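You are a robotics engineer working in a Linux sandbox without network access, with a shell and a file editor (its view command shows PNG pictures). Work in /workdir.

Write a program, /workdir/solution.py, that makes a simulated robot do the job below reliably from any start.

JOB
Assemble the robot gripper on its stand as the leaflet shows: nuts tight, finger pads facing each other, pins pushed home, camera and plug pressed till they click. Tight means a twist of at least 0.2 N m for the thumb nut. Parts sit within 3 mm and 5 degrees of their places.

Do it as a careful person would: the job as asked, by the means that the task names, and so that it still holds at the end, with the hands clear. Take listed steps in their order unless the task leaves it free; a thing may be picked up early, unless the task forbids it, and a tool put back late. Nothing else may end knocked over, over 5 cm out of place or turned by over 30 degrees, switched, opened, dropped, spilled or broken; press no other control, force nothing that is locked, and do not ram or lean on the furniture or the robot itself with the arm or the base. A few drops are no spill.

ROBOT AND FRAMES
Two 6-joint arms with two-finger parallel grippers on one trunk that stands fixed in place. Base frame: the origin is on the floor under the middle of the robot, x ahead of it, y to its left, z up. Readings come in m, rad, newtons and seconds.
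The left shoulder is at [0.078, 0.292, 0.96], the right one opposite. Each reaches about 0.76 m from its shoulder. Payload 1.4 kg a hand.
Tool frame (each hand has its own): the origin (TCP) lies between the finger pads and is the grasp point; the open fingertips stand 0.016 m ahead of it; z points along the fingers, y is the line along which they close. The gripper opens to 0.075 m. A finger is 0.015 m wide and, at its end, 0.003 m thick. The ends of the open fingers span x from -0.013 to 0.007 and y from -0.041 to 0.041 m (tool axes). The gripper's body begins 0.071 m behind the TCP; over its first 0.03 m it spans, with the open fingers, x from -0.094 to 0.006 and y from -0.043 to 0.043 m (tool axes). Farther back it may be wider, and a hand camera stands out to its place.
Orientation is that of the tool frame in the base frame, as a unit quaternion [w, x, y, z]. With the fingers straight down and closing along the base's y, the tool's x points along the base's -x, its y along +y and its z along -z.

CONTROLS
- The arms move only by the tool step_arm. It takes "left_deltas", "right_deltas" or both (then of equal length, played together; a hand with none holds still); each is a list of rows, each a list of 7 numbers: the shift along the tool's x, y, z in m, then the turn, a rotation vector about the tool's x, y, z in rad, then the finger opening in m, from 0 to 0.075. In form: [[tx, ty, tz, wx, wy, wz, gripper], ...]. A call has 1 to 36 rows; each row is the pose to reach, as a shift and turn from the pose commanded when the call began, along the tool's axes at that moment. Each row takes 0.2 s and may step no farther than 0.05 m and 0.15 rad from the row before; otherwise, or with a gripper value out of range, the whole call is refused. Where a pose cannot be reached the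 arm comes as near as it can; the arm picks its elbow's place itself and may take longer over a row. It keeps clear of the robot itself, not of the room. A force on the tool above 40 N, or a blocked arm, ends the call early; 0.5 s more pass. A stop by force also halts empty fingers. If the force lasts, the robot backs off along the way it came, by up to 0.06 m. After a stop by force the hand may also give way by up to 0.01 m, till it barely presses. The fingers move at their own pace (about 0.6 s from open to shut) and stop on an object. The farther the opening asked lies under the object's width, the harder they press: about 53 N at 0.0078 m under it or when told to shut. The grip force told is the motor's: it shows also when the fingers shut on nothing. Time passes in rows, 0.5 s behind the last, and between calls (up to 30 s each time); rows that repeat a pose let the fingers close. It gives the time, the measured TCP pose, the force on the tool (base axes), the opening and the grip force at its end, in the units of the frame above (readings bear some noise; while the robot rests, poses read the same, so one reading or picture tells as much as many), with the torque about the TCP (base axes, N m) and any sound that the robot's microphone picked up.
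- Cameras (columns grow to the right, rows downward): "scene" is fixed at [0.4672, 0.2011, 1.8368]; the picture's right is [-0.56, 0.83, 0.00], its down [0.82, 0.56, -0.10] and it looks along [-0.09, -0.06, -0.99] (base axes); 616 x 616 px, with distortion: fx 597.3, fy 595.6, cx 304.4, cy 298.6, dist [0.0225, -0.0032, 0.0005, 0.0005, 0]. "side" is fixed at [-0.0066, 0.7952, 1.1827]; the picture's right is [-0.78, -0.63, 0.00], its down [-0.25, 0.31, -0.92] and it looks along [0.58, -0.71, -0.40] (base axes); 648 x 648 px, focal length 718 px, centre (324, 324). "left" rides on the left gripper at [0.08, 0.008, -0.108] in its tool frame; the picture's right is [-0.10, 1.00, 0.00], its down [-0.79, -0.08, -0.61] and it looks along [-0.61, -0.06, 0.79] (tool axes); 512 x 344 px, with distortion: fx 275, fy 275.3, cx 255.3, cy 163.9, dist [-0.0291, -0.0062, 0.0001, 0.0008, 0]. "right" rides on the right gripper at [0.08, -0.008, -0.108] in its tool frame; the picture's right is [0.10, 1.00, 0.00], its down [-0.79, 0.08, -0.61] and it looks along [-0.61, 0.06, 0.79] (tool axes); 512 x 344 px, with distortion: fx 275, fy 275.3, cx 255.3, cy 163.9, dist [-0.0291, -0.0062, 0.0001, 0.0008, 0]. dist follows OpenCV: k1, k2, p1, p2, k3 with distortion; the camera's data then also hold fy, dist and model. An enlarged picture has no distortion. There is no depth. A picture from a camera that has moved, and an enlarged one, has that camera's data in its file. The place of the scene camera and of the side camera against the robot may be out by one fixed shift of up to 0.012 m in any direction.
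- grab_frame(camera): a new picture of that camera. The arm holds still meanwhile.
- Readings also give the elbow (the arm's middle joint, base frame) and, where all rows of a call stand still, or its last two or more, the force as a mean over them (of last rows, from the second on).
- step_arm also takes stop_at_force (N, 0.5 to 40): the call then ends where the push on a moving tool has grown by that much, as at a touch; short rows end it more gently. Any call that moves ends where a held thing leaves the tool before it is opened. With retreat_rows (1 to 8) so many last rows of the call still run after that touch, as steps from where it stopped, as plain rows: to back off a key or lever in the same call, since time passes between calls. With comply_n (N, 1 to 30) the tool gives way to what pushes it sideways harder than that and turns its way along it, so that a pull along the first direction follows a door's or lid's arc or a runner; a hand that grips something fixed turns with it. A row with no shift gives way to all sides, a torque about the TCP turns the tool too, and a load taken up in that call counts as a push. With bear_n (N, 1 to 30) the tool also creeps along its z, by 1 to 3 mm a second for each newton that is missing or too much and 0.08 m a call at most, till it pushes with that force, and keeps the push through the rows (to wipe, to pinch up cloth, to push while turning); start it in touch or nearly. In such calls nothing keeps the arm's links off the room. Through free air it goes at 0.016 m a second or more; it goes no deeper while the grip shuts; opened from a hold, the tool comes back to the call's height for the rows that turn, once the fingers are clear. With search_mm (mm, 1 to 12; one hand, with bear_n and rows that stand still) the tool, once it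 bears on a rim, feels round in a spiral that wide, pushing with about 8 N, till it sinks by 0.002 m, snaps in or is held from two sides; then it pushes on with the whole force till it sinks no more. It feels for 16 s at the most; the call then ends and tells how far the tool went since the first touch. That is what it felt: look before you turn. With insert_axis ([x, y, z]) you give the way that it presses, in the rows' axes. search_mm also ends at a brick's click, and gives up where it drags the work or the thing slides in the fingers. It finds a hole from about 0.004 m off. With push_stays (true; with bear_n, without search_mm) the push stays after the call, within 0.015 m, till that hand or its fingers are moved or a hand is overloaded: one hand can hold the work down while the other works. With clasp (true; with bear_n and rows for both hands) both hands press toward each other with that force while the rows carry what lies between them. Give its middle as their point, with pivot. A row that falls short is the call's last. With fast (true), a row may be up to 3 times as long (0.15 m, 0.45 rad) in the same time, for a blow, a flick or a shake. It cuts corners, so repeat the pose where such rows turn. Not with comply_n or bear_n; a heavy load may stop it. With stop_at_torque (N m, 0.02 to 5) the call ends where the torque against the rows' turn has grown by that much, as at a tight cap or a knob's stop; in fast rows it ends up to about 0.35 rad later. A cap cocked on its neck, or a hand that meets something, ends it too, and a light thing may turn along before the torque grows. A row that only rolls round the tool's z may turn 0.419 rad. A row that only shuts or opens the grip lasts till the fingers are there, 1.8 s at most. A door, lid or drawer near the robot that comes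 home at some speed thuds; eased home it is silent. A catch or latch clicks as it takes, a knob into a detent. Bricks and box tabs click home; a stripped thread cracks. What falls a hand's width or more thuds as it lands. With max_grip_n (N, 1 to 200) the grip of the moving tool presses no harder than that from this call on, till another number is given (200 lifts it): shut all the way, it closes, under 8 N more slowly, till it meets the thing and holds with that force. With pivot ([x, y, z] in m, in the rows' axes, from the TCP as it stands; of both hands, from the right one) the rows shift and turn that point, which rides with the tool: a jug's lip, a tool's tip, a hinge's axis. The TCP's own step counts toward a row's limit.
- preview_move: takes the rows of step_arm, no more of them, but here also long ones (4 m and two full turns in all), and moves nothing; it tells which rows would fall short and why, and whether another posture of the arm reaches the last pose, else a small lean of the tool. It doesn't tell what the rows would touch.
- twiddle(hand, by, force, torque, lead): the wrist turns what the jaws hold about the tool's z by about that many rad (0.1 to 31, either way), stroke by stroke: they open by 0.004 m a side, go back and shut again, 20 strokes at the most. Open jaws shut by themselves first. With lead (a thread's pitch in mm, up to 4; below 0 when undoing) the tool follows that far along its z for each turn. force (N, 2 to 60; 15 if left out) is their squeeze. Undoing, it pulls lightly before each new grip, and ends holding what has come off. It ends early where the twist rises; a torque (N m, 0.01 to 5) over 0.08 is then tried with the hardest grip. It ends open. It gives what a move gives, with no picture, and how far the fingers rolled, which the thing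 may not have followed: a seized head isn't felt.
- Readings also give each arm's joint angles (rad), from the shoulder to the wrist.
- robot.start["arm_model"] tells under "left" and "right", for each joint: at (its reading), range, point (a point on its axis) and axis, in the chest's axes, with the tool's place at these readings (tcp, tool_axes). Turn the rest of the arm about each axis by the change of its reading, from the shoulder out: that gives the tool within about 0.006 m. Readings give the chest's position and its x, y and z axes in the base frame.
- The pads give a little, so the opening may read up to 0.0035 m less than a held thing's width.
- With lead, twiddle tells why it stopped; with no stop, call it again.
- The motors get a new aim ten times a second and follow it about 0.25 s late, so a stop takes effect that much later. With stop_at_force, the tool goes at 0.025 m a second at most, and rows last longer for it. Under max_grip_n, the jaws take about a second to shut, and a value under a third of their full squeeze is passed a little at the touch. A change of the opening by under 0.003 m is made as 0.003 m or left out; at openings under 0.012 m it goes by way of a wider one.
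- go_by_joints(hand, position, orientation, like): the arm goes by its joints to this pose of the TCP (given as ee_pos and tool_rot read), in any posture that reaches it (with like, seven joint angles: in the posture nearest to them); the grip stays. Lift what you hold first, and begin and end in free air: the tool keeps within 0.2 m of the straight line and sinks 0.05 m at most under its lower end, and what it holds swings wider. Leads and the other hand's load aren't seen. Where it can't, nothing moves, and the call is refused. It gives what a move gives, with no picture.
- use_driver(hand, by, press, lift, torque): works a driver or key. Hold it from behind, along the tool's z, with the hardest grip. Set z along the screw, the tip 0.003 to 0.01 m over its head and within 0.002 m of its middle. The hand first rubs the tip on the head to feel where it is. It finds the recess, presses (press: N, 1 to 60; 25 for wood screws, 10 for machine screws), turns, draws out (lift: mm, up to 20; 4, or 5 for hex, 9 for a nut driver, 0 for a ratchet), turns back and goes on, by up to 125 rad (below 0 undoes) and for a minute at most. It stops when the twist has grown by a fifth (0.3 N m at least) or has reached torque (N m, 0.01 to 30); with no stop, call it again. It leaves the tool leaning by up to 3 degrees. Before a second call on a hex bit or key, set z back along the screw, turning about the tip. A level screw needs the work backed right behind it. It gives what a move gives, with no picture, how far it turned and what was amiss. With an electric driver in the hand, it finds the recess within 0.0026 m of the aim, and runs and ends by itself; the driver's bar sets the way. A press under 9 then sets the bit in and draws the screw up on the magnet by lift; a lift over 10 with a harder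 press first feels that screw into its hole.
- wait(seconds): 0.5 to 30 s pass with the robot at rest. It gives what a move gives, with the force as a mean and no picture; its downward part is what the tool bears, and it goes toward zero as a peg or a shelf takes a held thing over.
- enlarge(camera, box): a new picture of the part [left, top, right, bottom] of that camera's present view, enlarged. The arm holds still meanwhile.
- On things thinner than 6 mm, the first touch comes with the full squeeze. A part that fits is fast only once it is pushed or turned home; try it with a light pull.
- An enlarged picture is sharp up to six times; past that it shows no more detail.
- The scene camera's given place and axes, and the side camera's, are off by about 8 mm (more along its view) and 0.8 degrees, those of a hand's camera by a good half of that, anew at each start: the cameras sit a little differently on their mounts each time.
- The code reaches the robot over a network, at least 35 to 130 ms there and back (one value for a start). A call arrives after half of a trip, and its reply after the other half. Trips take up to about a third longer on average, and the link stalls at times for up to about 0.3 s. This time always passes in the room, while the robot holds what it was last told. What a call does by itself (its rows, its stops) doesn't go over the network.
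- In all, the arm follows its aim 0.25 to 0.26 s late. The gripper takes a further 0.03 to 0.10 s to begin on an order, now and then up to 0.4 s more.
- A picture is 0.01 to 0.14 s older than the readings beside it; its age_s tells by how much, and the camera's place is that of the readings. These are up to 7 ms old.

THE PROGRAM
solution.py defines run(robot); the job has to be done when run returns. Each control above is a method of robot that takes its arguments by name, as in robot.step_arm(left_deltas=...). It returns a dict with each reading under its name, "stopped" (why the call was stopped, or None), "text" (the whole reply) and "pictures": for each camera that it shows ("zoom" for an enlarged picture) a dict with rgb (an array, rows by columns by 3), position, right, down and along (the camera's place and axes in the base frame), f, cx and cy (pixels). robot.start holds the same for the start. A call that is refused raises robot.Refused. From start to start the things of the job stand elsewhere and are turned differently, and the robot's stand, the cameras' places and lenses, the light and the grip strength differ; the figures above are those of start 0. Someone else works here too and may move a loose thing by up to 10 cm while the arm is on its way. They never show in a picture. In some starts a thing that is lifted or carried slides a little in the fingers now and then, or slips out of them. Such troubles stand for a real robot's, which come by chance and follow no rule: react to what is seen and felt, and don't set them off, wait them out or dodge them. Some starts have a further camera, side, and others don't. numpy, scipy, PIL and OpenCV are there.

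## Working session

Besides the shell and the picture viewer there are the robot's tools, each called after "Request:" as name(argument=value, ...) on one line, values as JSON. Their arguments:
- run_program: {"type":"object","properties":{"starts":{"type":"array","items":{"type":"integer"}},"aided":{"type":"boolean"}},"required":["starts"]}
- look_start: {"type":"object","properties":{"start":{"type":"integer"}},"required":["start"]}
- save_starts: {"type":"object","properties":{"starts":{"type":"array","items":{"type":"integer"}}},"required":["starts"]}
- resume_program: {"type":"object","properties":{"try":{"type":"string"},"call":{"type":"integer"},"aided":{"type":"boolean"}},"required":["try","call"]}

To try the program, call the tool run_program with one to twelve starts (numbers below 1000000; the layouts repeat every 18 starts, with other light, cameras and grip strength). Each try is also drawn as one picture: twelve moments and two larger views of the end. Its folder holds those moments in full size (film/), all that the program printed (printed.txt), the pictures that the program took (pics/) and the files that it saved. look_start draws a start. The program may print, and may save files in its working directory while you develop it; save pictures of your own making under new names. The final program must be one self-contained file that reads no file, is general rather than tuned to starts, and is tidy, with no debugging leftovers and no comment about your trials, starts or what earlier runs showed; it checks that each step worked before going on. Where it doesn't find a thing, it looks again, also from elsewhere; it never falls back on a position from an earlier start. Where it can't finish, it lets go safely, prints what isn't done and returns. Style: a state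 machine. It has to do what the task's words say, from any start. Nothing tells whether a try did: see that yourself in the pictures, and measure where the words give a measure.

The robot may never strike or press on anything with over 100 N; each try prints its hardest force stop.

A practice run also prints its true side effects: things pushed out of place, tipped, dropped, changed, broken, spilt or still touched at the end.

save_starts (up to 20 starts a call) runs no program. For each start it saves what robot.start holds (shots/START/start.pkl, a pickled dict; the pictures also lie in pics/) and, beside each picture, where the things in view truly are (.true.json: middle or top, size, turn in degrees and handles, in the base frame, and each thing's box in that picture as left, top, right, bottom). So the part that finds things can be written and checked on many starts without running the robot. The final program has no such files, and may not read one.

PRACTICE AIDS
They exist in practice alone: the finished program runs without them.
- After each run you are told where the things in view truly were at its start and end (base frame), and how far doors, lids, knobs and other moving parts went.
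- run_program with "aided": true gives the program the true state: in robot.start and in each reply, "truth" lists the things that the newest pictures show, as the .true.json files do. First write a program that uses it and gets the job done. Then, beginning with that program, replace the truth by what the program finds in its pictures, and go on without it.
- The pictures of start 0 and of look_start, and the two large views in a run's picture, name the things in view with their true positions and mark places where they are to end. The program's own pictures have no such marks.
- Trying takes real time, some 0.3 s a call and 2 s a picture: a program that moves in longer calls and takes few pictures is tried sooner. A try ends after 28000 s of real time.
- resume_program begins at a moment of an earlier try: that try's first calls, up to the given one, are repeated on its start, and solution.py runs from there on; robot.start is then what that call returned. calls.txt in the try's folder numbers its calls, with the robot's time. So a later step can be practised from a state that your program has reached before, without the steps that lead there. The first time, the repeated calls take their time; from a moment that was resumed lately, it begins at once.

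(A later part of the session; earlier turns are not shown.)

Request:
run_program(starts=[181,186,187,188,189,190,191,192,193,194,195,196])

```text
start 181: the program ran to its end; ended at 1317 s after 1339 calls; force stops 0; side effects: none; picture: runs/054_start181/film.png
truly, at the start (base frame, m): spacer plate middle [0.349, 0.205, 0.726], turned -87.0 degrees; camera bracket middle [0.384, -0.134, 0.725], turned -98.0 degrees; gripper body middle [0.456, 0.187, 0.753], turned -95.0 degrees; padded finger middle [0.585, 0.045, 0.754], turned 5.0 degrees; lock pin middle [0.487, -0.128, 0.727], turned -64.0 degrees; padded finger middle [0.359, 0.312, 0.754], turned -7.0 degrees; lock pin middle [0.504, -0.192, 0.727], turned -84.0 degrees; thumb nut middle [0.571, -0.007, 0.733], turned 68.0 degrees; thumb nut middle [0.354, -0.297, 0.733], turned 174.0 degrees; wrist camera middle [0.536, 0.078, 0.738], turned -70.0 degrees; link plug middle [0.575, -0.324, 0.727], turned 130.0 degrees; shock cradle middle [0.39, -0.355, 0.74], turned -90.0 degrees; pop shield middle [0.5, -0.409, 0.812], turned -90.0 degrees; battery middle [0.5, -0.343, 0.749], turned -90.0 degrees; stem middle [0.38, -0.435, 0.744], turned -90.0 degrees; leaflet middle [0.669, 0.01, 0.867], turned -90.0 degrees
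truly, at the end (base frame, m): spacer plate middle [0.485, 0.01, 0.768], turned -90.0 degrees; camera bracket middle [0.458, 0.01, 0.779], turned -90.0 degrees; gripper body middle [0.485, 0.01, 0.817], turned -90.0 degrees; padded finger middle [0.485, -0.006, 0.864], turned 90.0 degrees; lock pin middle [0.474, -0.007, 0.84], turned -90.0 degrees; padded finger middle [0.485, 0.026, 0.864], turned -90.0 degrees; lock pin middle [0.473, 0.027, 0.84], turned -90.0 degrees; thumb nut middle [0.485, -0.047, 0.805], turned 119.0 degrees; thumb nut middle [0.485, 0.067, 0.805], turned 150.0 degrees; wrist camera middle [0.429, 0.01, 0.795], turned -90.0 degrees; link plug middle [0.429, -0.005, 0.818], turned 150.0 degrees; stem middle [0.38, -0.435, 0.744], turned -90.0 degrees; shock cradle middle [0.39, -0.355, 0.74], turned -90.0 degrees; pop shield middle [0.5, -0.409, 0.812], turned -90.0 degrees; cast foot middle [0.458, -0.54, 0.735], turned -90.0 degrees; battery middle [0.5, -0.343, 0.749], turned -90.0 degrees
The spacer plate is in its seat.
The camera bracket is in its seat.
The gripper body is in its seat.
The thumb nut is in its seat.
The thumb nut is in its seat.
The padded finger is in its seat.
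The padded finger is in its seat.
The lock pin is in its seat.
The lock pin is in its seat.
The wrist camera is in its seat.
The link plug is in its seat.

start 186: the program ran to its end; ended at 1485 s after 1302 calls; force stops 0; side effects: none; picture: runs/054_start186/film.png
truly, at the start (base frame, m): spacer plate middle [0.424, 0.075, 0.726], turned -91.0 degrees; camera bracket middle [0.405, -0.233, 0.725], turned 102.0 degrees; gripper body middle [0.497, 0.226, 0.753], turned 15.0 degrees; padded finger middle [0.482, -0.002, 0.754], turned -29.0 degrees; lock pin middle [0.523, -0.236, 0.727], turned -97.0 degrees; padded finger middle [0.563, -0.154, 0.754], turned 76.0 degrees; lock pin middle [0.547, -0.297, 0.727], turned -93.0 degrees; thumb nut middle [0.487, 0.087, 0.733], turned -68.0 degrees; thumb nut middle [0.398, -0.09, 0.733], turned 10.0 degrees; wrist camera middle [0.352, 0.096, 0.736], turned 93.0 degrees; link plug middle [0.686, -0.353, 0.727], turned 53.0 degrees; shock cradle middle [0.39, -0.455, 0.74], turned -90.0 degrees; leaflet middle [0.672, -0.042, 0.867], turned -90.0 degrees; battery middle [0.5, -0.443, 0.749], turned -90.0 degrees; pop shield middle [0.5, -0.509, 0.812], turned -90.0 degrees
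truly, at the end (base frame, m): spacer plate middle [0.485, -0.09, 0.768], turned -90.0 degrees; camera bracket middle [0.458, -0.09, 0.779], turned -90.0 degrees; gripper body middle [0.485, -0.09, 0.817], turned -90.0 degrees; padded finger middle [0.485, -0.106, 0.864], turned 90.0 degrees; lock pin middle [0.474, -0.107, 0.84], turned -90.0 degrees; padded finger middle [0.485, -0.075, 0.864], turned -89.0 degrees; lock pin middle [0.473, -0.073, 0.84], turned -90.0 degrees; thumb nut middle [0.485, -0.147, 0.805], turned -28.0 degrees; thumb nut middle [0.485, -0.033, 0.805], turned -97.0 degrees; wrist camera middle [0.429, -0.09, 0.795], turned -90.0 degrees; link plug middle [0.429, -0.106, 0.818], turned -179.0 degrees; water bottle middle [0.48, 0.5, 0.95], turned -90.0 degrees; shock cradle middle [0.39, -0.455, 0.74], turned -90.0 degrees; stem middle [0.38, -0.535, 0.744], turned -90.0 degrees; pop shield middle [0.5, -0.509, 0.812], turned -90.0 degrees; battery middle [0.5, -0.443, 0.749], turned -90.0 degrees
The spacer plate is in its seat.
The camera bracket is in its seat.
The gripper body is in its seat.
The thumb nut is in its seat.
The thumb nut is in its seat.
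The padded finger is in its seat.
The padded finger is in its seat.
The lock pin is in its seat.
The lock pin is in its seat.
The wrist camera is in its seat.
The link plug is in its seat.

start 187: the program ran to its end; ended at 1169 s after 1161 calls; force stops 0; side effects: none; picture: runs/054_start187/film.png
truly, at the start (base frame, m): spacer plate middle [0.416, 0.179, 0.726], turned -89.0 degrees; camera bracket middle [0.448, -0.153, 0.725], turned -92.0 degrees; gripper body middle [0.509, 0.214, 0.753], turned -81.0 degrees; padded finger middle [0.527, 0.376, 0.754], turned -29.0 degrees; lock pin middle [0.447, -0.009, 0.727], turned -112.0 degrees; padded finger middle [0.503, -0.044, 0.754], turned 31.0 degrees; lock pin middle [0.543, -0.108, 0.727], turned -75.0 degrees; thumb nut middle [0.471, 0.109, 0.733], turned 163.0 degrees; thumb nut middle [0.616, -0.003, 0.733], turned -75.0 degrees; wrist camera middle [0.599, 0.079, 0.736], turned 67.0 degrees; link plug middle [0.384, -0.013, 0.727], turned -36.0 degrees; stem middle [0.43, -0.385, 0.744], turned -90.0 degrees; shock cradle middle [0.44, -0.305, 0.74], turned -90.0 degrees; pop shield middle [0.55, -0.359, 0.812], turned -90.0 degrees; cast foot middle [0.508, -0.49, 0.735], turned -90.0 degrees; microphone body middle [0.435, -0.695, 0.755], turned -90.0 degrees
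truly, at the end (base frame, m): spacer plate middle [0.535, 0.06, 0.768], turned -90.0 degrees; camera bracket middle [0.508, 0.06, 0.779], turned -90.0 degrees; gripper body middle [0.535, 0.06, 0.817], turned -90.0 degrees; padded finger middle [0.535, 0.075, 0.864], turned -90.0 degrees; lock pin middle [0.524, 0.076, 0.84], turned -90.0 degrees; padded finger middle [0.535, 0.044, 0.864], turned 90.0 degrees; lock pin middle [0.524, 0.042, 0.84], turned -90.0 degrees; thumb nut middle [0.535, 0.117, 0.805], turned 113.0 degrees; thumb nut middle [0.535, 0.003, 0.805], turned -119.0 degrees; wrist camera middle [0.479, 0.06, 0.795], turned -90.0 degrees; link plug middle [0.479, 0.045, 0.818], turned 167.0 degrees; stem middle [0.43, -0.385, 0.744], turned -90.0 degrees; shock cradle middle [0.44, -0.305, 0.74], turned -90.0 degrees; pop shield middle [0.55, -0.359, 0.812], turned -90.0 degrees; bottle cap middle [0.53, 0.65, 1.048], turned -90.0 degrees
The spacer plate is in its seat.
Mishap in set_down: the camera bracket has shifted in the jaws
The camera bracket is in its seat.
The gripper body is in its seat.
The thumb nut is in its seat.
The thumb nut is in its seat.
The padded finger is in its seat.
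The padded finger is in its seat.
The lock pin is in its seat.
The lock pin is in its seat.
The wrist camera is in its seat.
The link plug is in its seat.

start 188: the program ran to its end; ended at 1213 s after 1258 calls; force stops 0; side effects: none; picture: runs/054_start188/film.png
truly, at the start (base frame, m): spacer plate middle [0.362, 0.294, 0.726], turned 92.0 degrees; camera bracket middle [0.383, -0.097, 0.725], turned -95.0 degrees; gripper body middle [0.634, 0.39, 0.753], turned 14.0 degrees; padded finger middle [0.461, 0.309, 0.754], turned 50.0 degrees; lock pin middle [0.561, -0.031, 0.727], turned -109.0 degrees; padded finger middle [0.559, 0.081, 0.754], turned -107.0 degrees; lock pin middle [0.49, -0.049, 0.727], turned -95.0 degrees; thumb nut middle [0.381, 0.024, 0.733], turned 177.0 degrees; thumb nut middle [0.454, 0.227, 0.733], turned 86.0 degrees; wrist camera middle [0.558, 0.165, 0.736], turned -156.0 degrees; link plug middle [0.54, -0.187, 0.727], turned -83.0 degrees; stem middle [0.38, -0.335, 0.744], turned -90.0 degrees; pop shield middle [0.5, -0.309, 0.812], turned -90.0 degrees; shock cradle middle [0.39, -0.255, 0.74], turned -90.0 degrees; cast foot middle [0.458, -0.44, 0.735], turned -90.0 degrees; microphone body middle [0.385, -0.645, 0.755], turned -90.0 degrees
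truly, at the end (base frame, m): spacer plate middle [0.485, 0.11, 0.768], turned 90.0 degrees; camera bracket middle [0.458, 0.11, 0.779], turned -90.0 degrees; gripper body middle [0.485, 0.11, 0.817], turned -90.0 degrees; padded finger middle [0.485, 0.125, 0.864], turned -90.0 degrees; lock pin middle [0.474, 0.093, 0.84], turned -90.0 degrees; padded finger middle [0.485, 0.094, 0.864], turned 90.0 degrees; lock pin middle [0.474, 0.127, 0.84], turned -90.0 degrees; thumb nut middle [0.485, 0.167, 0.805], turned 3.0 degrees; thumb nut middle [0.485, 0.053, 0.805], turned -109.0 degrees; wrist camera middle [0.429, 0.11, 0.795], turned -90.0 degrees; link plug middle [0.428, 0.095, 0.818], turned 176.0 degrees; stem middle [0.38, -0.335, 0.744], turned -90.0 degrees; shock cradle middle [0.39, -0.255, 0.74], turned -90.0 degrees; pop shield middle [0.5, -0.309, 0.812], turned -90.0 degrees; cast foot middle [0.458, -0.44, 0.735], turned -90.0 degrees; microphone body middle [0.385, -0.645, 0.755], turned -90.0 degrees
The spacer plate is in its seat.
The camera bracket is in its seat.
The gripper body is in its seat.
The thumb nut is in its seat.
The thumb nut is in its seat.
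The padded finger is in its seat.
The padded finger is in its seat.
The lock pin is in its seat.
The lock pin is in its seat.
The wrist camera is in its seat.
The link plug is in its seat.

start 189: the program ran to its end; ended at 1584 s after 1382 calls; force stops 0; side effects: none; picture: runs/054_start189/film.png
truly, at the start (base frame, m): spacer plate middle [0.56, 0.106, 0.726], turned -131.0 degrees; camera bracket middle [0.303, -0.209, 0.725], turned 47.0 degrees; gripper body middle [0.612, 0.041, 0.753], turned -134.0 degrees; padded finger middle [0.448, -0.028, 0.754], turned 76.0 degrees; lock pin middle [0.432, -0.256, 0.727], turned -155.0 degrees; padded finger middle [0.517, -0.153, 0.76], turned 45.0 degrees; lock pin middle [0.409, -0.171, 0.727], turned -150.0 degrees; thumb nut middle [0.402, -0.053, 0.733], turned -106.0 degrees; thumb nut middle [0.559, -0.076, 0.733], turned 96.0 degrees; wrist camera middle [0.721, 0.109, 0.736], turned 55.0 degrees; link plug middle [0.465, -0.226, 0.727], turned -70.0 degrees; battery middle [0.252, -0.384, 0.749], turned -135.0 degrees; pop shield middle [0.206, -0.431, 0.812], turned -135.0 degrees; shock cradle middle [0.166, -0.315, 0.74], turned -135.0 degrees; leaflet middle [0.614, -0.254, 0.867], turned -137.0 degrees; stem middle [0.103, -0.364, 0.744], turned -135.0 degrees
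truly, at the end (base frame, m): spacer plate middle [0.492, -0.124, 0.768], turned 45.0 degrees; camera bracket middle [0.472, -0.105, 0.779], turned -135.0 degrees; gripper body middle [0.492, -0.124, 0.817], turned -135.0 degrees; padded finger middle [0.503, -0.113, 0.864], turned -135.0 degrees; lock pin middle [0.496, -0.104, 0.84], turned -135.0 degrees; padded finger middle [0.481, -0.135, 0.864], turned 45.0 degrees; lock pin middle [0.472, -0.128, 0.84], turned -135.0 degrees; thumb nut middle [0.451, -0.164, 0.805], turned -63.0 degrees; thumb nut middle [0.532, -0.083, 0.805], turned 93.0 degrees; wrist camera middle [0.452, -0.084, 0.795], turned -135.0 degrees; link plug middle [0.441, -0.095, 0.818], turned 110.0 degrees; pop shield middle [0.206, -0.431, 0.812], turned -135.0 degrees; stem middle [0.103, -0.364, 0.744], turned -135.0 degrees; battery middle [0.252, -0.384, 0.749], turned -135.0 degrees; shock cradle middle [0.166, -0.315, 0.74], turned -135.0 degrees; leaflet middle [0.232, -0.642, 0.867], turned -135.0 degrees
The spacer plate is in its seat.
The camera bracket is in its seat.
The gripper body is in its seat.
The thumb nut is in its seat.
The thumb nut is in its seat.
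The padded finger is in its seat.
The padded finger is in its seat.
The lock pin is in its seat.
The lock pin is in its seat.
Mishap in set_down: the wrist camera has shifted in the jaws
The wrist camera is in its seat.
The link plug is in its seat.

start 190: the program ran to its end; ended at 1472 s after 1489 calls; force stops 0; side effects: none; picture: runs/054_start190/film.png
truly, at the start (base frame, m): spacer plate middle [0.364, 0.149, 0.726], turned -87.0 degrees; camera bracket middle [0.364, -0.193, 0.725], turned -127.0 degrees; gripper body middle [0.445, 0.155, 0.753], turned -91.0 degrees; padded finger middle [0.337, 0.298, 0.754], turned -155.0 degrees; lock pin middle [0.496, -0.071, 0.727], turned -84.0 degrees; padded finger middle [0.552, 0.019, 0.754], turned 91.0 degrees; lock pin middle [0.547, -0.127, 0.727], turned -86.0 degrees; thumb nut middle [0.395, -0.013, 0.733], turned -71.0 degrees; thumb nut middle [0.557, 0.07, 0.733], turned -162.0 degrees; wrist camera middle [0.613, 0.314, 0.736], turned 33.0 degrees; link plug middle [0.486, -0.134, 0.727], turned 161.0 degrees; water bottle middle [0.48, 0.6, 0.95], turned -90.0 degrees; bottle cap middle [0.48, 0.6, 1.048], turned -90.0 degrees; shock cradle middle [0.39, -0.355, 0.74], turned -90.0 degrees; battery middle [0.5, -0.343, 0.749], turned -90.0 degrees; pop shield middle [0.5, -0.409, 0.812], turned -90.0 degrees
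truly, at the end (base frame, m): spacer plate middle [0.485, 0.01, 0.768], turned -90.0 degrees; camera bracket middle [0.458, 0.01, 0.779], turned -90.0 degrees; gripper body middle [0.485, 0.01, 0.817], turned -90.0 degrees; padded finger middle [0.485, 0.025, 0.864], turned -90.0 degrees; lock pin middle [0.474, 0.027, 0.84], turned -90.0 degrees; padded finger middle [0.485, -0.006, 0.864], turned 90.0 degrees; lock pin middle [0.474, -0.007, 0.84], turned -90.0 degrees; thumb nut middle [0.485, -0.047, 0.805], turned -51.0 degrees; thumb nut middle [0.485, 0.067, 0.805], turned 130.0 degrees; wrist camera middle [0.429, 0.01, 0.795], turned -90.0 degrees; link plug middle [0.429, -0.005, 0.818], turned -148.0 degrees; stem middle [0.38, -0.435, 0.744], turned -90.0 degrees; shock cradle middle [0.39, -0.355, 0.74], turned -90.0 degrees; bottle cap middle [0.48, 0.6, 1.048], turned -90.0 degrees; water bottle middle [0.48, 0.6, 0.95], turned -90.0 degrees; pop shield middle [0.5, -0.409, 0.812], turned -90.0 degrees
The spacer plate is in its seat.
The camera bracket is in its seat.
The gripper body is in its seat.
The thumb nut is in its seat.
The thumb nut is in its seat.
The padded finger is in its seat.
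The padded finger is in its seat.
The lock pin is in its seat.
The lock pin is in its seat.
The wrist camera is in its seat.
The link plug is in its seat.
Not done: the thumb nut is in its seat, but not surely home.

start 191: the program ran to its end; ended at 1298 s after 1191 calls; force stops 0; side effects: none; picture: runs/054_start191/film.png
truly, at the start (base frame, m): spacer plate middle [0.398, 0.362, 0.726], turned -87.0 degrees; camera bracket middle [0.438, -0.014, 0.725], turned 7.0 degrees; gripper body middle [0.486, 0.35, 0.753], turned -90.0 degrees; padded finger middle [0.624, 0.2, 0.754], turned 80.0 degrees; lock pin middle [0.555, 0.03, 0.727], turned -99.0 degrees; padded finger middle [0.401, 0.111, 0.754], turned -45.0 degrees; lock pin middle [0.61, -0.016, 0.727], turned -76.0 degrees; thumb nut middle [0.555, 0.247, 0.733], turned 2.0 degrees; thumb nut middle [0.511, -0.107, 0.733], turned 125.0 degrees; wrist camera middle [0.662, 0.446, 0.736], turned 49.0 degrees; link plug middle [0.596, -0.112, 0.727], turned 32.0 degrees; stem middle [0.43, -0.285, 0.744], turned -90.0 degrees; microphone body middle [0.435, -0.595, 0.755], turned -90.0 degrees; cast foot middle [0.508, -0.39, 0.735], turned -90.0 degrees; pop shield middle [0.55, -0.259, 0.812], turned -90.0 degrees; shock cradle middle [0.44, -0.205, 0.74], turned -90.0 degrees
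truly, at the end (base frame, m): spacer plate middle [0.535, 0.16, 0.768], turned -90.0 degrees; camera bracket middle [0.508, 0.16, 0.779], turned -90.0 degrees; gripper body middle [0.535, 0.16, 0.817], turned -90.0 degrees; padded finger middle [0.535, 0.145, 0.864], turned 90.0 degrees; lock pin middle [0.524, 0.177, 0.84], turned -90.0 degrees; padded finger middle [0.535, 0.176, 0.864], turned -90.0 degrees; lock pin middle [0.524, 0.143, 0.84], turned -90.0 degrees; thumb nut middle [0.535, 0.103, 0.805], turned 82.0 degrees; thumb nut middle [0.535, 0.217, 0.805], turned 73.0 degrees; wrist camera middle [0.479, 0.16, 0.795], turned -90.0 degrees; link plug middle [0.479, 0.145, 0.818], turned -118.0 degrees; stem middle [0.43, -0.285, 0.744], turned -90.0 degrees; microphone body middle [0.435, -0.595, 0.755], turned -90.0 degrees
The spacer plate is in its seat.
The camera bracket is in its seat.
The gripper body is in its seat.
The thumb nut is in its seat.
The thumb nut is in its seat.
The padded finger is in its seat.
The padded finger is in its seat.
The lock pin is in its seat.
The lock pin is in its seat.
The wrist camera is in its seat.
The link plug is in its seat.

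start 192: the program ran to its end; ended at 1300 s after 1320 calls; force stops 0; side effects: none; picture: runs/054_start192/film.png
truly, at the start (base frame, m): spacer plate middle [0.377, 0.261, 0.726], turned 89.0 degrees; camera bracket middle [0.45, -0.072, 0.725], turned 109.0 degrees; gripper body middle [0.478, 0.272, 0.753], turned -94.0 degrees; padded finger middle [0.403, 0.374, 0.754], turned -3.0 degrees; lock pin middle [0.605, -0.061, 0.727], turned -92.0 degrees; padded finger middle [0.449, 0.386, 0.754], turned 7.0 degrees; lock pin middle [0.565, -0.11, 0.727], turned -99.0 degrees; thumb nut middle [0.612, 0.135, 0.733], turned -45.0 degrees; thumb nut middle [0.441, 0.132, 0.733], turned -107.0 degrees; wrist camera middle [0.579, 0.375, 0.736], turned -6.0 degrees; link plug middle [0.403, -0.206, 0.727], turned 145.0 degrees; shock cradle middle [0.44, -0.305, 0.74], turned -90.0 degrees; pop shield middle [0.55, -0.359, 0.812], turned -90.0 degrees; stem middle [0.43, -0.385, 0.744], turned -90.0 degrees; battery middle [0.55, -0.293, 0.749], turned -90.0 degrees
truly, at the end (base frame, m): spacer plate middle [0.535, 0.06, 0.768], turned -90.0 degrees; camera bracket middle [0.508, 0.06, 0.779], turned -90.0 degrees; gripper body middle [0.535, 0.06, 0.817], turned 90.0 degrees; padded finger middle [0.535, 0.076, 0.864], turned -90.0 degrees; lock pin middle [0.524, 0.077, 0.84], turned -90.0 degrees; padded finger middle [0.535, 0.045, 0.864], turned 90.0 degrees; lock pin middle [0.523, 0.043, 0.84], turned -90.0 degrees; thumb nut middle [0.535, 0.117, 0.805], turned -92.0 degrees; thumb nut middle [0.535, 0.003, 0.805], turned -111.0 degrees; wrist camera middle [0.479, 0.06, 0.795], turned -90.0 degrees; link plug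 middle [0.479, 0.045, 0.818], turned -151.0 degrees; stem middle [0.43, -0.385, 0.744], turned -90.0 degrees; shock cradle middle [0.44, -0.305, 0.74], turned -90.0 degrees; pop shield middle [0.55, -0.359, 0.812], turned -90.0 degrees; water bottle middle [0.53, 0.65, 0.95], turned -90.0 degrees
The spacer plate is in its seat.
The camera bracket is in its seat.
Mishap in enter: something holds the hand back
The gripper body is in its seat.
Mishap in screw: the thumb nut has left the hand
The thumb nut is in its seat.
The thumb nut is in its seat.
The padded finger is in its seat.
The padded finger is in its seat.
The lock pin is in its seat.
The lock pin is in its seat.
The wrist camera is in its seat.
The link plug is in its seat.

start 193: the program ran to its end; ended at 1473 s after 1480 calls; force stops 0; side effects: none; picture: runs/054_start193/film.png
truly, at the start (base frame, m): spacer plate middle [0.383, 0.278, 0.726], turned -88.0 degrees; camera bracket middle [0.392, -0.09, 0.725], turned 86.0 degrees; gripper body middle [0.46, 0.207, 0.753], turned -96.0 degrees; padded finger middle [0.36, 0.16, 0.754], turned -52.0 degrees; lock pin middle [0.499, -0.067, 0.727], turned -103.0 degrees; padded finger middle [0.627, 0.311, 0.754], turned -64.0 degrees; lock pin middle [0.504, -0.15, 0.727], turned -58.0 degrees; thumb nut middle [0.35, 0.379, 0.733], turned 96.0 degrees; thumb nut middle [0.56, 0.071, 0.733], turned -77.0 degrees; wrist camera middle [0.565, 0.384, 0.736], turned -126.0 degrees; link plug middle [0.382, 0.08, 0.727], turned 21.0 degrees; shock cradle middle [0.39, -0.305, 0.74], turned -90.0 degrees; battery middle [0.5, -0.293, 0.749], turned -90.0 degrees; pop shield middle [0.5, -0.359, 0.812], turned -90.0 degrees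; leaflet middle [0.659, 0.059, 0.867], turned -89.0 degrees; stem middle [0.38, -0.385, 0.744], turned -90.0 degrees
truly, at the end (base frame, m): spacer plate middle [0.485, 0.06, 0.768], turned -90.0 degrees; camera bracket middle [0.458, 0.06, 0.779], turned -90.0 degrees; gripper body middle [0.485, 0.06, 0.817], turned -90.0 degrees; padded finger middle [0.485, 0.075, 0.864], turned -90.0 degrees; lock pin middle [0.474, 0.077, 0.84], turned -90.0 degrees; padded finger middle [0.485, 0.044, 0.864], turned 90.0 degrees; lock pin middle [0.474, 0.043, 0.84], turned -90.0 degrees; thumb nut middle [0.485, 0.117, 0.805], turned -111.0 degrees; thumb nut middle [0.485, 0.003, 0.805], turned 20.0 degrees; wrist camera middle [0.429, 0.06, 0.795], turned -90.0 degrees; link plug middle [0.429, 0.045, 0.818], turned 179.0 degrees; stem middle [0.38, -0.385, 0.744], turned -90.0 degrees; shock cradle middle [0.39, -0.305, 0.74], turned -90.0 degrees; water bottle middle [0.48, 0.65, 0.95], turned -90.0 degrees; pop shield middle [0.5, -0.359, 0.812], turned -90.0 degrees; cast foot middle [0.458, -0.49, 0.735], turned -90.0 degrees
The spacer plate is in its seat.
The camera bracket is in its seat.
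Mishap in bring: the gripper body has shifted in the jaws
The gripper body is in its seat.
The thumb nut is in its seat.
The thumb nut is in its seat.
The padded finger is in its seat.
Mishap in set_down: the padded finger has left the hand
The padded finger is in its seat.
The lock pin is in its seat.
The lock pin is in its seat.
Mishap in set_down: the wrist camera has left the hand
Mishap in bring: the wrist camera has shifted in the jaws
The wrist camera is in its seat.
The link plug is in its seat.

start 194: the program ran to its end; ended at 1369 s after 1369 calls; force stops 0; side effects: none; picture: runs/054_start194/film.png
truly, at the start (base frame, m): spacer plate middle [0.374, 0.242, 0.726], turned -89.0 degrees; camera bracket middle [0.387, -0.097, 0.725], turned 161.0 degrees; gripper body middle [0.447, 0.232, 0.753], turned 91.0 degrees; padded finger middle [0.407, 0.118, 0.754], turned 42.0 degrees; lock pin middle [0.534, -0.064, 0.727], turned -121.0 degrees; padded finger middle [0.441, 0.354, 0.754], turned 36.0 degrees; lock pin middle [0.534, -0.118, 0.727], turned -76.0 degrees; thumb nut middle [0.395, 0.01, 0.733], turned -94.0 degrees; thumb nut middle [0.554, 0.142, 0.733], turned 38.0 degrees; wrist camera middle [0.626, 0.317, 0.736], turned 10.0 degrees; link plug middle [0.557, -0.206, 0.727], turned -133.0 degrees; stem middle [0.38, -0.385, 0.744], turned -90.0 degrees; pop shield middle [0.5, -0.359, 0.812], turned -90.0 degrees; shock cradle middle [0.39, -0.305, 0.74], turned -90.0 degrees; cast foot middle [0.459, -0.49, 0.735], turned -90.0 degrees; microphone body middle [0.385, -0.695, 0.755], turned -90.0 degrees
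truly, at the end (base frame, m): spacer plate middle [0.485, 0.06, 0.768], turned 90.0 degrees; camera bracket middle [0.458, 0.06, 0.779], turned -90.0 degrees; gripper body middle [0.485, 0.06, 0.817], turned -90.0 degrees; padded finger middle [0.485, 0.075, 0.864], turned -90.0 degrees; lock pin middle [0.473, 0.043, 0.84], turned -90.0 degrees; padded finger middle [0.485, 0.044, 0.864], turned 89.0 degrees; lock pin middle [0.474, 0.077, 0.84], turned -91.0 degrees; thumb nut middle [0.485, 0.117, 0.805], turned 86.0 degrees; thumb nut middle [0.485, 0.003, 0.805], turned 69.0 degrees; wrist camera middle [0.429, 0.06, 0.795], turned -90.0 degrees; link plug middle [0.429, 0.045, 0.818], turned 116.0 degrees; stem middle [0.38, -0.385, 0.744], turned -90.0 degrees; shock cradle middle [0.39, -0.305, 0.74], turned -90.0 degrees; pop shield middle [0.5, -0.359, 0.812], turned -90.0 degrees; water bottle middle [0.48, 0.65, 0.95], turned -90.0 degrees; cast foot middle [0.459, -0.49, 0.735], turned -90.0 degrees
The spacer plate is in its seat.
The camera bracket is in its seat.
The gripper body is in its seat.
The thumb nut is in its seat.
The thumb nut is in its seat.
The padded finger is in its seat.
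The padded finger is in its seat.
The lock pin is in its seat.
The lock pin is in its seat.
The wrist camera is in its seat.
The link plug is in its seat.

start 195: the program ran to its end; ended at 1599 s after 1759 calls; force stops 0; side effects: none; picture: runs/054_start195/film.png
truly, at the start (base frame, m): spacer plate middle [0.405, 0.116, 0.726], turned -174.0 degrees; camera bracket middle [0.394, -0.278, 0.725], turned -112.0 degrees; gripper body middle [0.471, 0.242, 0.753], turned 71.0 degrees; padded finger middle [0.398, 0.26, 0.754], turned -16.0 degrees; lock pin middle [0.423, -0.16, 0.727], turned -95.0 degrees; padded finger middle [0.579, 0.06, 0.754], turned -37.0 degrees; lock pin middle [0.536, -0.155, 0.727], turned -122.0 degrees; thumb nut middle [0.564, -0.092, 0.733], turned 50.0 degrees; thumb nut middle [0.375, -0.101, 0.733], turned 129.0 degrees; wrist camera middle [0.619, 0.257, 0.736], turned -167.0 degrees; link plug middle [0.338, -0.029, 0.727], turned 28.0 degrees; water bottle middle [0.48, 0.55, 0.95], turned -90.0 degrees; shock cradle middle [0.39, -0.405, 0.74], turned -90.0 degrees; calculator middle [0.48, 0.75, 0.858], turned -100.0 degrees; leaflet middle [0.671, -0.031, 0.867], turned -89.0 degrees; battery middle [0.5, -0.393, 0.749], turned -90.0 degrees
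truly, at the end (base frame, m): spacer plate middle [0.485, -0.04, 0.768], turned -90.0 degrees; camera bracket middle [0.458, -0.04, 0.779], turned -90.0 degrees; gripper body middle [0.485, -0.04, 0.817], turned -90.0 degrees; padded finger middle [0.485, -0.056, 0.864], turned 90.0 degrees; lock pin middle [0.474, -0.023, 0.84], turned -90.0 degrees; padded finger middle [0.485, -0.025, 0.864], turned -90.0 degrees; lock pin middle [0.474, -0.057, 0.84], turned -90.0 degrees; thumb nut middle [0.485, 0.017, 0.805], turned 176.0 degrees; thumb nut middle [0.485, -0.097, 0.805], turned -160.0 degrees; wrist camera middle [0.429, -0.04, 0.795], turned -90.0 degrees; link plug middle [0.429, -0.055, 0.818], turned -162.0 degrees; shock cradle middle [0.39, -0.405, 0.74], turned -90.0 degrees; stem middle [0.38, -0.485, 0.744], turned -90.0 degrees; pop shield middle [0.5, -0.459, 0.812], turned -90.0 degrees; battery middle [0.5, -0.393, 0.749], turned -90.0 degrees
The spacer plate is in its seat.
The camera bracket is in its seat.
The gripper body is in its seat.
The thumb nut is in its seat.
The thumb nut is in its seat.
The padded finger is in its seat.
The padded finger is in its seat.
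The lock pin is in its seat.
The lock pin is in its seat.
The wrist camera is in its seat.
The link plug is in its seat.

start 196: the program ran to its end; ended at 1448 s after 1247 calls; force stops 1, the hardest at 40 N; side effects: none; picture: runs/054_start196/film.png
truly, at the start (base frame, m): spacer plate middle [0.417, 0.162, 0.726], turned -85.0 degrees; camera bracket middle [0.46, -0.239, 0.725], turned -101.0 degrees; gripper body middle [0.503, 0.18, 0.753], turned -100.0 degrees; padded finger middle [0.55, 0.045, 0.754], turned 149.0 degrees; lock pin middle [0.555, -0.127, 0.727], turned -96.0 degrees; padded finger middle [0.555, 0.282, 0.754], turned -23.0 degrees; lock pin middle [0.576, -0.221, 0.727], turned -96.0 degrees; thumb nut middle [0.382, -0.046, 0.733], turned 111.0 degrees; thumb nut middle [0.421, -0.112, 0.733], turned -126.0 degrees; wrist camera middle [0.443, 0.029, 0.736], turned 5.0 degrees; link plug middle [0.665, -0.298, 0.727], turned 51.0 degrees; stem middle [0.43, -0.485, 0.744], turned -90.0 degrees; shock cradle middle [0.44, -0.405, 0.74], turned -90.0 degrees; water bottle middle [0.53, 0.55, 0.95], turned -90.0 degrees; pop shield middle [0.55, -0.459, 0.812], turned -90.0 degrees; cast foot middle [0.508, -0.59, 0.735], turned -90.0 degrees
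truly, at the end (base frame, m): spacer plate middle [0.535, -0.04, 0.768], turned -90.0 degrees; camera bracket middle [0.508, -0.04, 0.779], turned -90.0 degrees; gripper body middle [0.535, -0.04, 0.817], turned -90.0 degrees; padded finger middle [0.535, -0.056, 0.864], turned 90.0 degrees; lock pin middle [0.524, -0.023, 0.84], turned -90.0 degrees; padded finger middle [0.535, -0.025, 0.864], turned -90.0 degrees; lock pin middle [0.524, -0.057, 0.84], turned -90.0 degrees; thumb nut middle [0.535, 0.017, 0.805], turned 95.0 degrees; thumb nut middle [0.535, -0.097, 0.805], turned -154.0 degrees; wrist camera middle [0.479, -0.04, 0.795], turned -90.0 degrees; link plug middle [0.665, -0.298, 0.727], turned 51.0 degrees; shock cradle middle [0.44, -0.405, 0.74], turned -90.0 degrees; stem middle [0.43, -0.485, 0.744], turned -90.0 degrees; water bottle middle [0.53, 0.55, 0.95], turned -90.0 degrees
The spacer plate is in its seat.
The camera bracket is in its seat.
Mishap in take: stopped in row 3 (left hand): the force on the tool passed its limit at 40 N (the readings are from after the stop); the commanded pose is now the measured one
The gripper body is in its seat.
The thumb nut is in its seat.
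The thumb nut is in its seat.
The padded finger is in its seat.
The padded finger is in its seat.
The lock pin is in its seat.
The lock pin is in its seat.
Mishap in bring: the wrist camera has shifted in the jaws
The wrist camera is in its seat.
Not done: the link plug is not fitted.
```

```bash
cd /workdir; ls runs/054_start196 runs/054_start190; ls runs/054_start196/pics | tail -40; cat runs/054_start196/calls.txt | tail -60 | cut -c1-200
```

```text
runs/054_start190:
calls.txt
film
film.png
pics
printed.txt
solution.py

runs/054_start196:
calls.txt
film
film.png
pics
printed.txt
solution.py
976_zoom.json
976_zoom.png
977_zoom.json
977_zoom.png
978_zoom.json
978_zoom.png
979_zoom.json
979_zoom.png
980_zoom.json
980_zoom.png
981_zoom.json
981_zoom.png
983_right.json
983_right.png
984_zoom.json
984_zoom.png
985_zoom.json
985_zoom.png
986_zoom.json
986_zoom.png
987_zoom.json
987_zoom.png
988_zoom.json
988_zoom.png
989_zoom.json
989_zoom.png
990_zoom.json
990_zoom.png
991_zoom.json
991_zoom.png
993_right.json
993_right.png
994_zoom.json
994_zoom.png
995_zoom.json
995_zoom.png
997_zoom.json
997_zoom.png
999_zoom.json
999_zoom.png
1188 1304.3 s enlarge
1189 1304.4 s enlarge
1190 1304.7 s enlarge
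1191 1304.8 s enlarge
1192 1304.8 s enlarge
1193 1316.9 s step_arm
1194 1317.0 s grab_frame
1195 1317.1 s enlarge
1196 1317.3 s enlarge
1197 1328.2 s step_arm
1198 1328.2 s grab_frame
1199 1328.4 s enlarge
1200 1328.6 s enlarge
1201 1340.8 s step_arm
1202 1340.8 s grab_frame
1203 1341.0 s enlarge
1204 1341.0 s enlarge
1205 1341.3 s enlarge
1206 1341.3 s enlarge
1207 1341.4 s enlarge
1208 1354.2 s step_arm
1209 1354.2 s grab_frame
1210 1354.3 s enlarge
1211 1354.6 s enlarge
1212 1366.7 s step_arm
1213 1366.7 s grab_frame
1214 1366.8 s enlarge
1215 1367.1 s enlarge
1216 1380.0 s step_arm
1217 1380.0 s grab_frame
1218 1380.1 s enlarge
1219 1380.2 s enlarge
1220 1380.5 s enlarge
1221 1380.5 s enlarge
1222 1380.6 s enlarge
1223 1393.4 s step_arm
1224 1393.5 s grab_frame
1225 1393.6 s enlarge
1226 1393.7 s enlarge
1227 1393.9 s enlarge
1228 1405.5 s step_arm
1229 1405.6 s grab_frame
1230 1405.7 s enlarge
1231 1406.0 s enlarge
1232 1418.2 s step_arm
1233 1418.3 s grab_frame
1234 1418.4 s enlarge
1235 1418.5 s enlarge
1236 1418.7 s enlarge
1237 1418.8 s enlarge
1238 1418.9 s enlarge
1239 1430.9 s step_arm
1240 1430.9 s grab_frame
1241 1431.0 s enlarge
1242 1431.3 s enlarge
1243 1442.8 s step_arm
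1244 1442.8 s grab_frame
1245 1443.0 s enlarge
1246 1443.2 s enlarge
1247 1447.6 s step_arm
```

View /workdir/runs/054_start196/film.png

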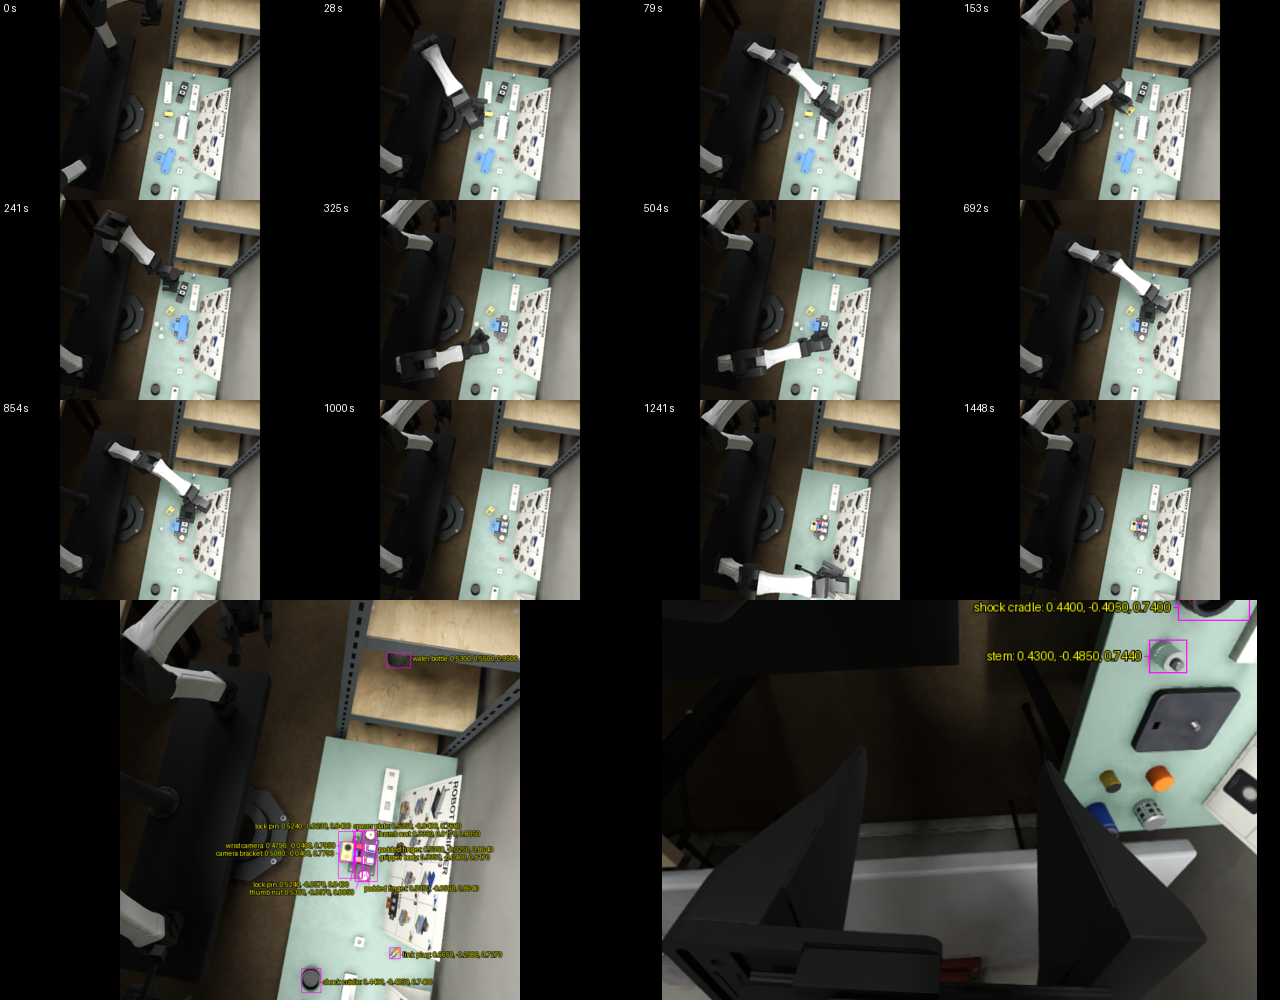

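```bash
cd /workdir; grep -n "not surely home" -B12 -A8 solution.py | head -80; grep -n "def screw" -A110 solution.py | head -220
```

```text
2918-
2919-    def work(self, state):
2920-        """Go from state to state till the job is done or given up."""
2921-        while state and self.mishaps < 40:
2922-            try:
2923-                state = state()
2924-            except Exception as mishap:
2925-                print(f"Mishap in {state.__name__}: {mishap}")
2926-                self.mishaps += 1
2927-                state = self.recover if self.mishaps < 30 else self.finish
2928-        for step in self.steps[1:]:
2929-            if not step.done or not step.home:
2930:                how = "in its seat, but not surely home" if step.done else "not fitted"
2931-                print(f"Not done: the {step.kind.name} is {how}.")
2932-
2933-
2934-def run(robot):
2935-    job = Job(robot)
2936-    job.work(job.find_stand)
2799:    def screw(self):
2800-        """Turn the nut down stroke by stroke till it is tight."""
2801-        step, hand, opening = self.plan.step, self.plan.hand, self.plan.width + 9 * MM
2802-        low, high = self.stroke_end(-1, opening), self.stroke_end(1, opening)
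2803-        step.out = float(np.clip(step.out, 0, THREAD))
2804-        hand.follow(self.arc(low), push=self.push(2))
2805-        for _ in range(int((step.out / PITCH + 2.5) * 2 * math.pi / (high - low))):
2806-            back = self.arc(high)
2807-            hand.follow(np.vstack([[hand.q] * 2, back, back[[-1, -1]]]), opening)
2808-            with contextlib.suppress(HeldBack):
2809-                self.settle(hand, self.tool_for(step.out, turned(EZ * high)), 5 * MM)
2810-            begin = self.offset()[5]
2811-            step.tight = self.stroke(low)
2812-            step.out = max(step.out - PITCH * (begin - self.offset()[5]) / (2 * math.pi), 0)
2813-            if step.tight:
2814-                break
2815-        hand.follow(np.array([hand.q] * 2), opening, push=0)
2816-        hand.follow(self.arc(0))
2817-        return self.release
2818-
2819-    def release(self):
2820-        """Let go of the part in its seat."""
2821-        step, hand = self.plan.step, self.plan.hand
2822-        step.out = float(np.clip(self.offset()[2], 0, step.depth)) if step.kind is not NUT else step.out
2823-        self.let_go(hand, self.plan.back)
2824-        self.engaged = False
2825-        return self.check
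2826-
2827-    def gauge(self, step, thing):
2828-        """How far a part stands out of its seat, seen from here or from elsewhere; None if it doesn't show there."""
2829-        thing.reset(step.host.thing, step.seat @ pose(EZ * step.out), spread([0.35, 0.35, 2.5], 0.6))
2830-        hand, shows = self.hand, False
2831-        for turn in (None, -0.6, 0.6):
2832-            if turn is not None:
2833-                hand = self.view(thing.middle, 0.17 + thing.kind.radius, heading(self.world.stand.T[:3, 1]) + turn)
2834-            if hand:
2835-                self.look(hand, *[other for other in self.fitted() if other is not thing])
2836-                shows |= self.look(hand, thing)[0] > 0.35
2837-                if shows and thing.doubt(step.host.thing)[2, 2] < (0.7 * MM) ** 2:
2838-                    break
2839-        out = difference(step.goal(), thing.T)[2]
2840-        return out if shows and out > -3 * MM else None
2841-
2842-    def check(self):
2843-        """A step is done once the part is seen home in its seat, and has clicked or come tight where it should."""
2844-        step, thing = self.plan.step, self.plan.thing
2845-        out = self.gauge(step, thing)
2846-        if out is None:
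2847-            return self.lose(thing)
2848-        step.home = out < step.slack and (self.clicked() if step.clicks else step.tight or not step.turns)
2849-        step.out, step.tries = out, step.tries + (3 if out > step.slack else 4)
2850-        if not step.home and step.tries < TRIES:
2851-            return self.regrip
2852-        step.thing, thing.fitted, thing.trust, self.banned = thing, True, FITTED, []
2853-        self.world.hands[0].clicks, self.world.hands[1].clicks = step.clicks, 0
2854-        print(f"The {step.kind.name} is in its seat.")
2855-        return self.choose
2856-
2857-    def regrip(self):
2858-        """Take hold again of a part that is not quite home, in the way that suits its seat best."""
2859-        step, thing = self.plan.step, self.plan.thing
2860-        if (plan := Plan(self.world, thing, step, self.banned)).total < np.inf:
2861-            plan.grasp, plan.end, self.plan = inv(step.goal()) @ plan.end @ plan.grasp, step.goal(), plan
2862-        plan, hand, tool = self.plan, self.plan.hand, thing.T @ self.plan.grasp
2863-        self.travel(hand, hand.readings_for(tool @ pose(-EZ * plan.back)), self.widest(thing, plan.width, tool, plan.back))
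2864-        self.world.take_bearings(self.world.eyes[hand])
2865-        self.look(hand, *self.fitted())
2866-        self.servo(hand, lambda: thing.T @ plan.grasp @ pose(-EZ * plan.back), [thing], 2.5 * MM)
2867-        if not self.grasp(hand, thing, plan.grasp, plan.width):
2868-            self.banned.append((hand, tool))
2869-            hand.go(tool @ pose(-EZ * plan.back), step=0.008)
2870-            return self.check
2871-        self.engaged = True
2872-        return self.screw if thing.kind is NUT else self.press
2873-
2874-    # ---- mishaps and the end
2875-
2876-    def recover(self):
2877-        """After a mishap: carry on with a part that is still in hand, unless it won't lift; else look for it again."""
2878-        hand = self.hand
2879-        if hand is None:
2880-            return self.choose if self.world.room else self.find_stand
2881-        if hand.held and self.engaged:
2882-            return self.release
2883-        thing, hand.held = hand.held, None
2884-        if thing:
2885-            hand.grip(0, push=0)
2886-        if thing and hand.opening > 3 * MM:
2887-            hand.held = thing
2888-            if np.linalg.norm(thing.middle - apply(self.taken_from, thing.kind.middle)) < 0.012:
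2889-                self.plan.step.tries += 4
2890-                self.let_go(hand, 0.0)
2891-                return self.back_off
2892-            thing.loosen(in_jaws(thing.local, 2))
2893-            hand.go(shifted(EZ * 0.015, hand.tool.T), step=0.008)
2894-            return self.carry
2895-        back = self.farthest(hand, hand.tool.T, 0.0, 0.05, hand.opening)
2896-        at_seat = thing and np.linalg.norm(self.offset()[:3]) < self.plan.step.depth + 0.02
2897-        if thing:
2898-            thing.attach(None)
2899-            self.lose(thing)
2900-        elif self.plan:
2901-            self.banned.append((hand, self.plan.thing.T @ self.plan.skew @ self.plan.grasp))
2902-        self.engaged = False
2903-        hand.go(hand.tool.T @ pose(-EZ * back), step=0.01)
2904-        return self.look_in_seat if at_seat else self.choose
2905-
2906-    def finish(self):
2907-        """Let go safely of whatever is still held, and get the hand clear."""
2908-        hand = self.hand
2909-        if hand and hand.held and self.mishaps < 35:
```

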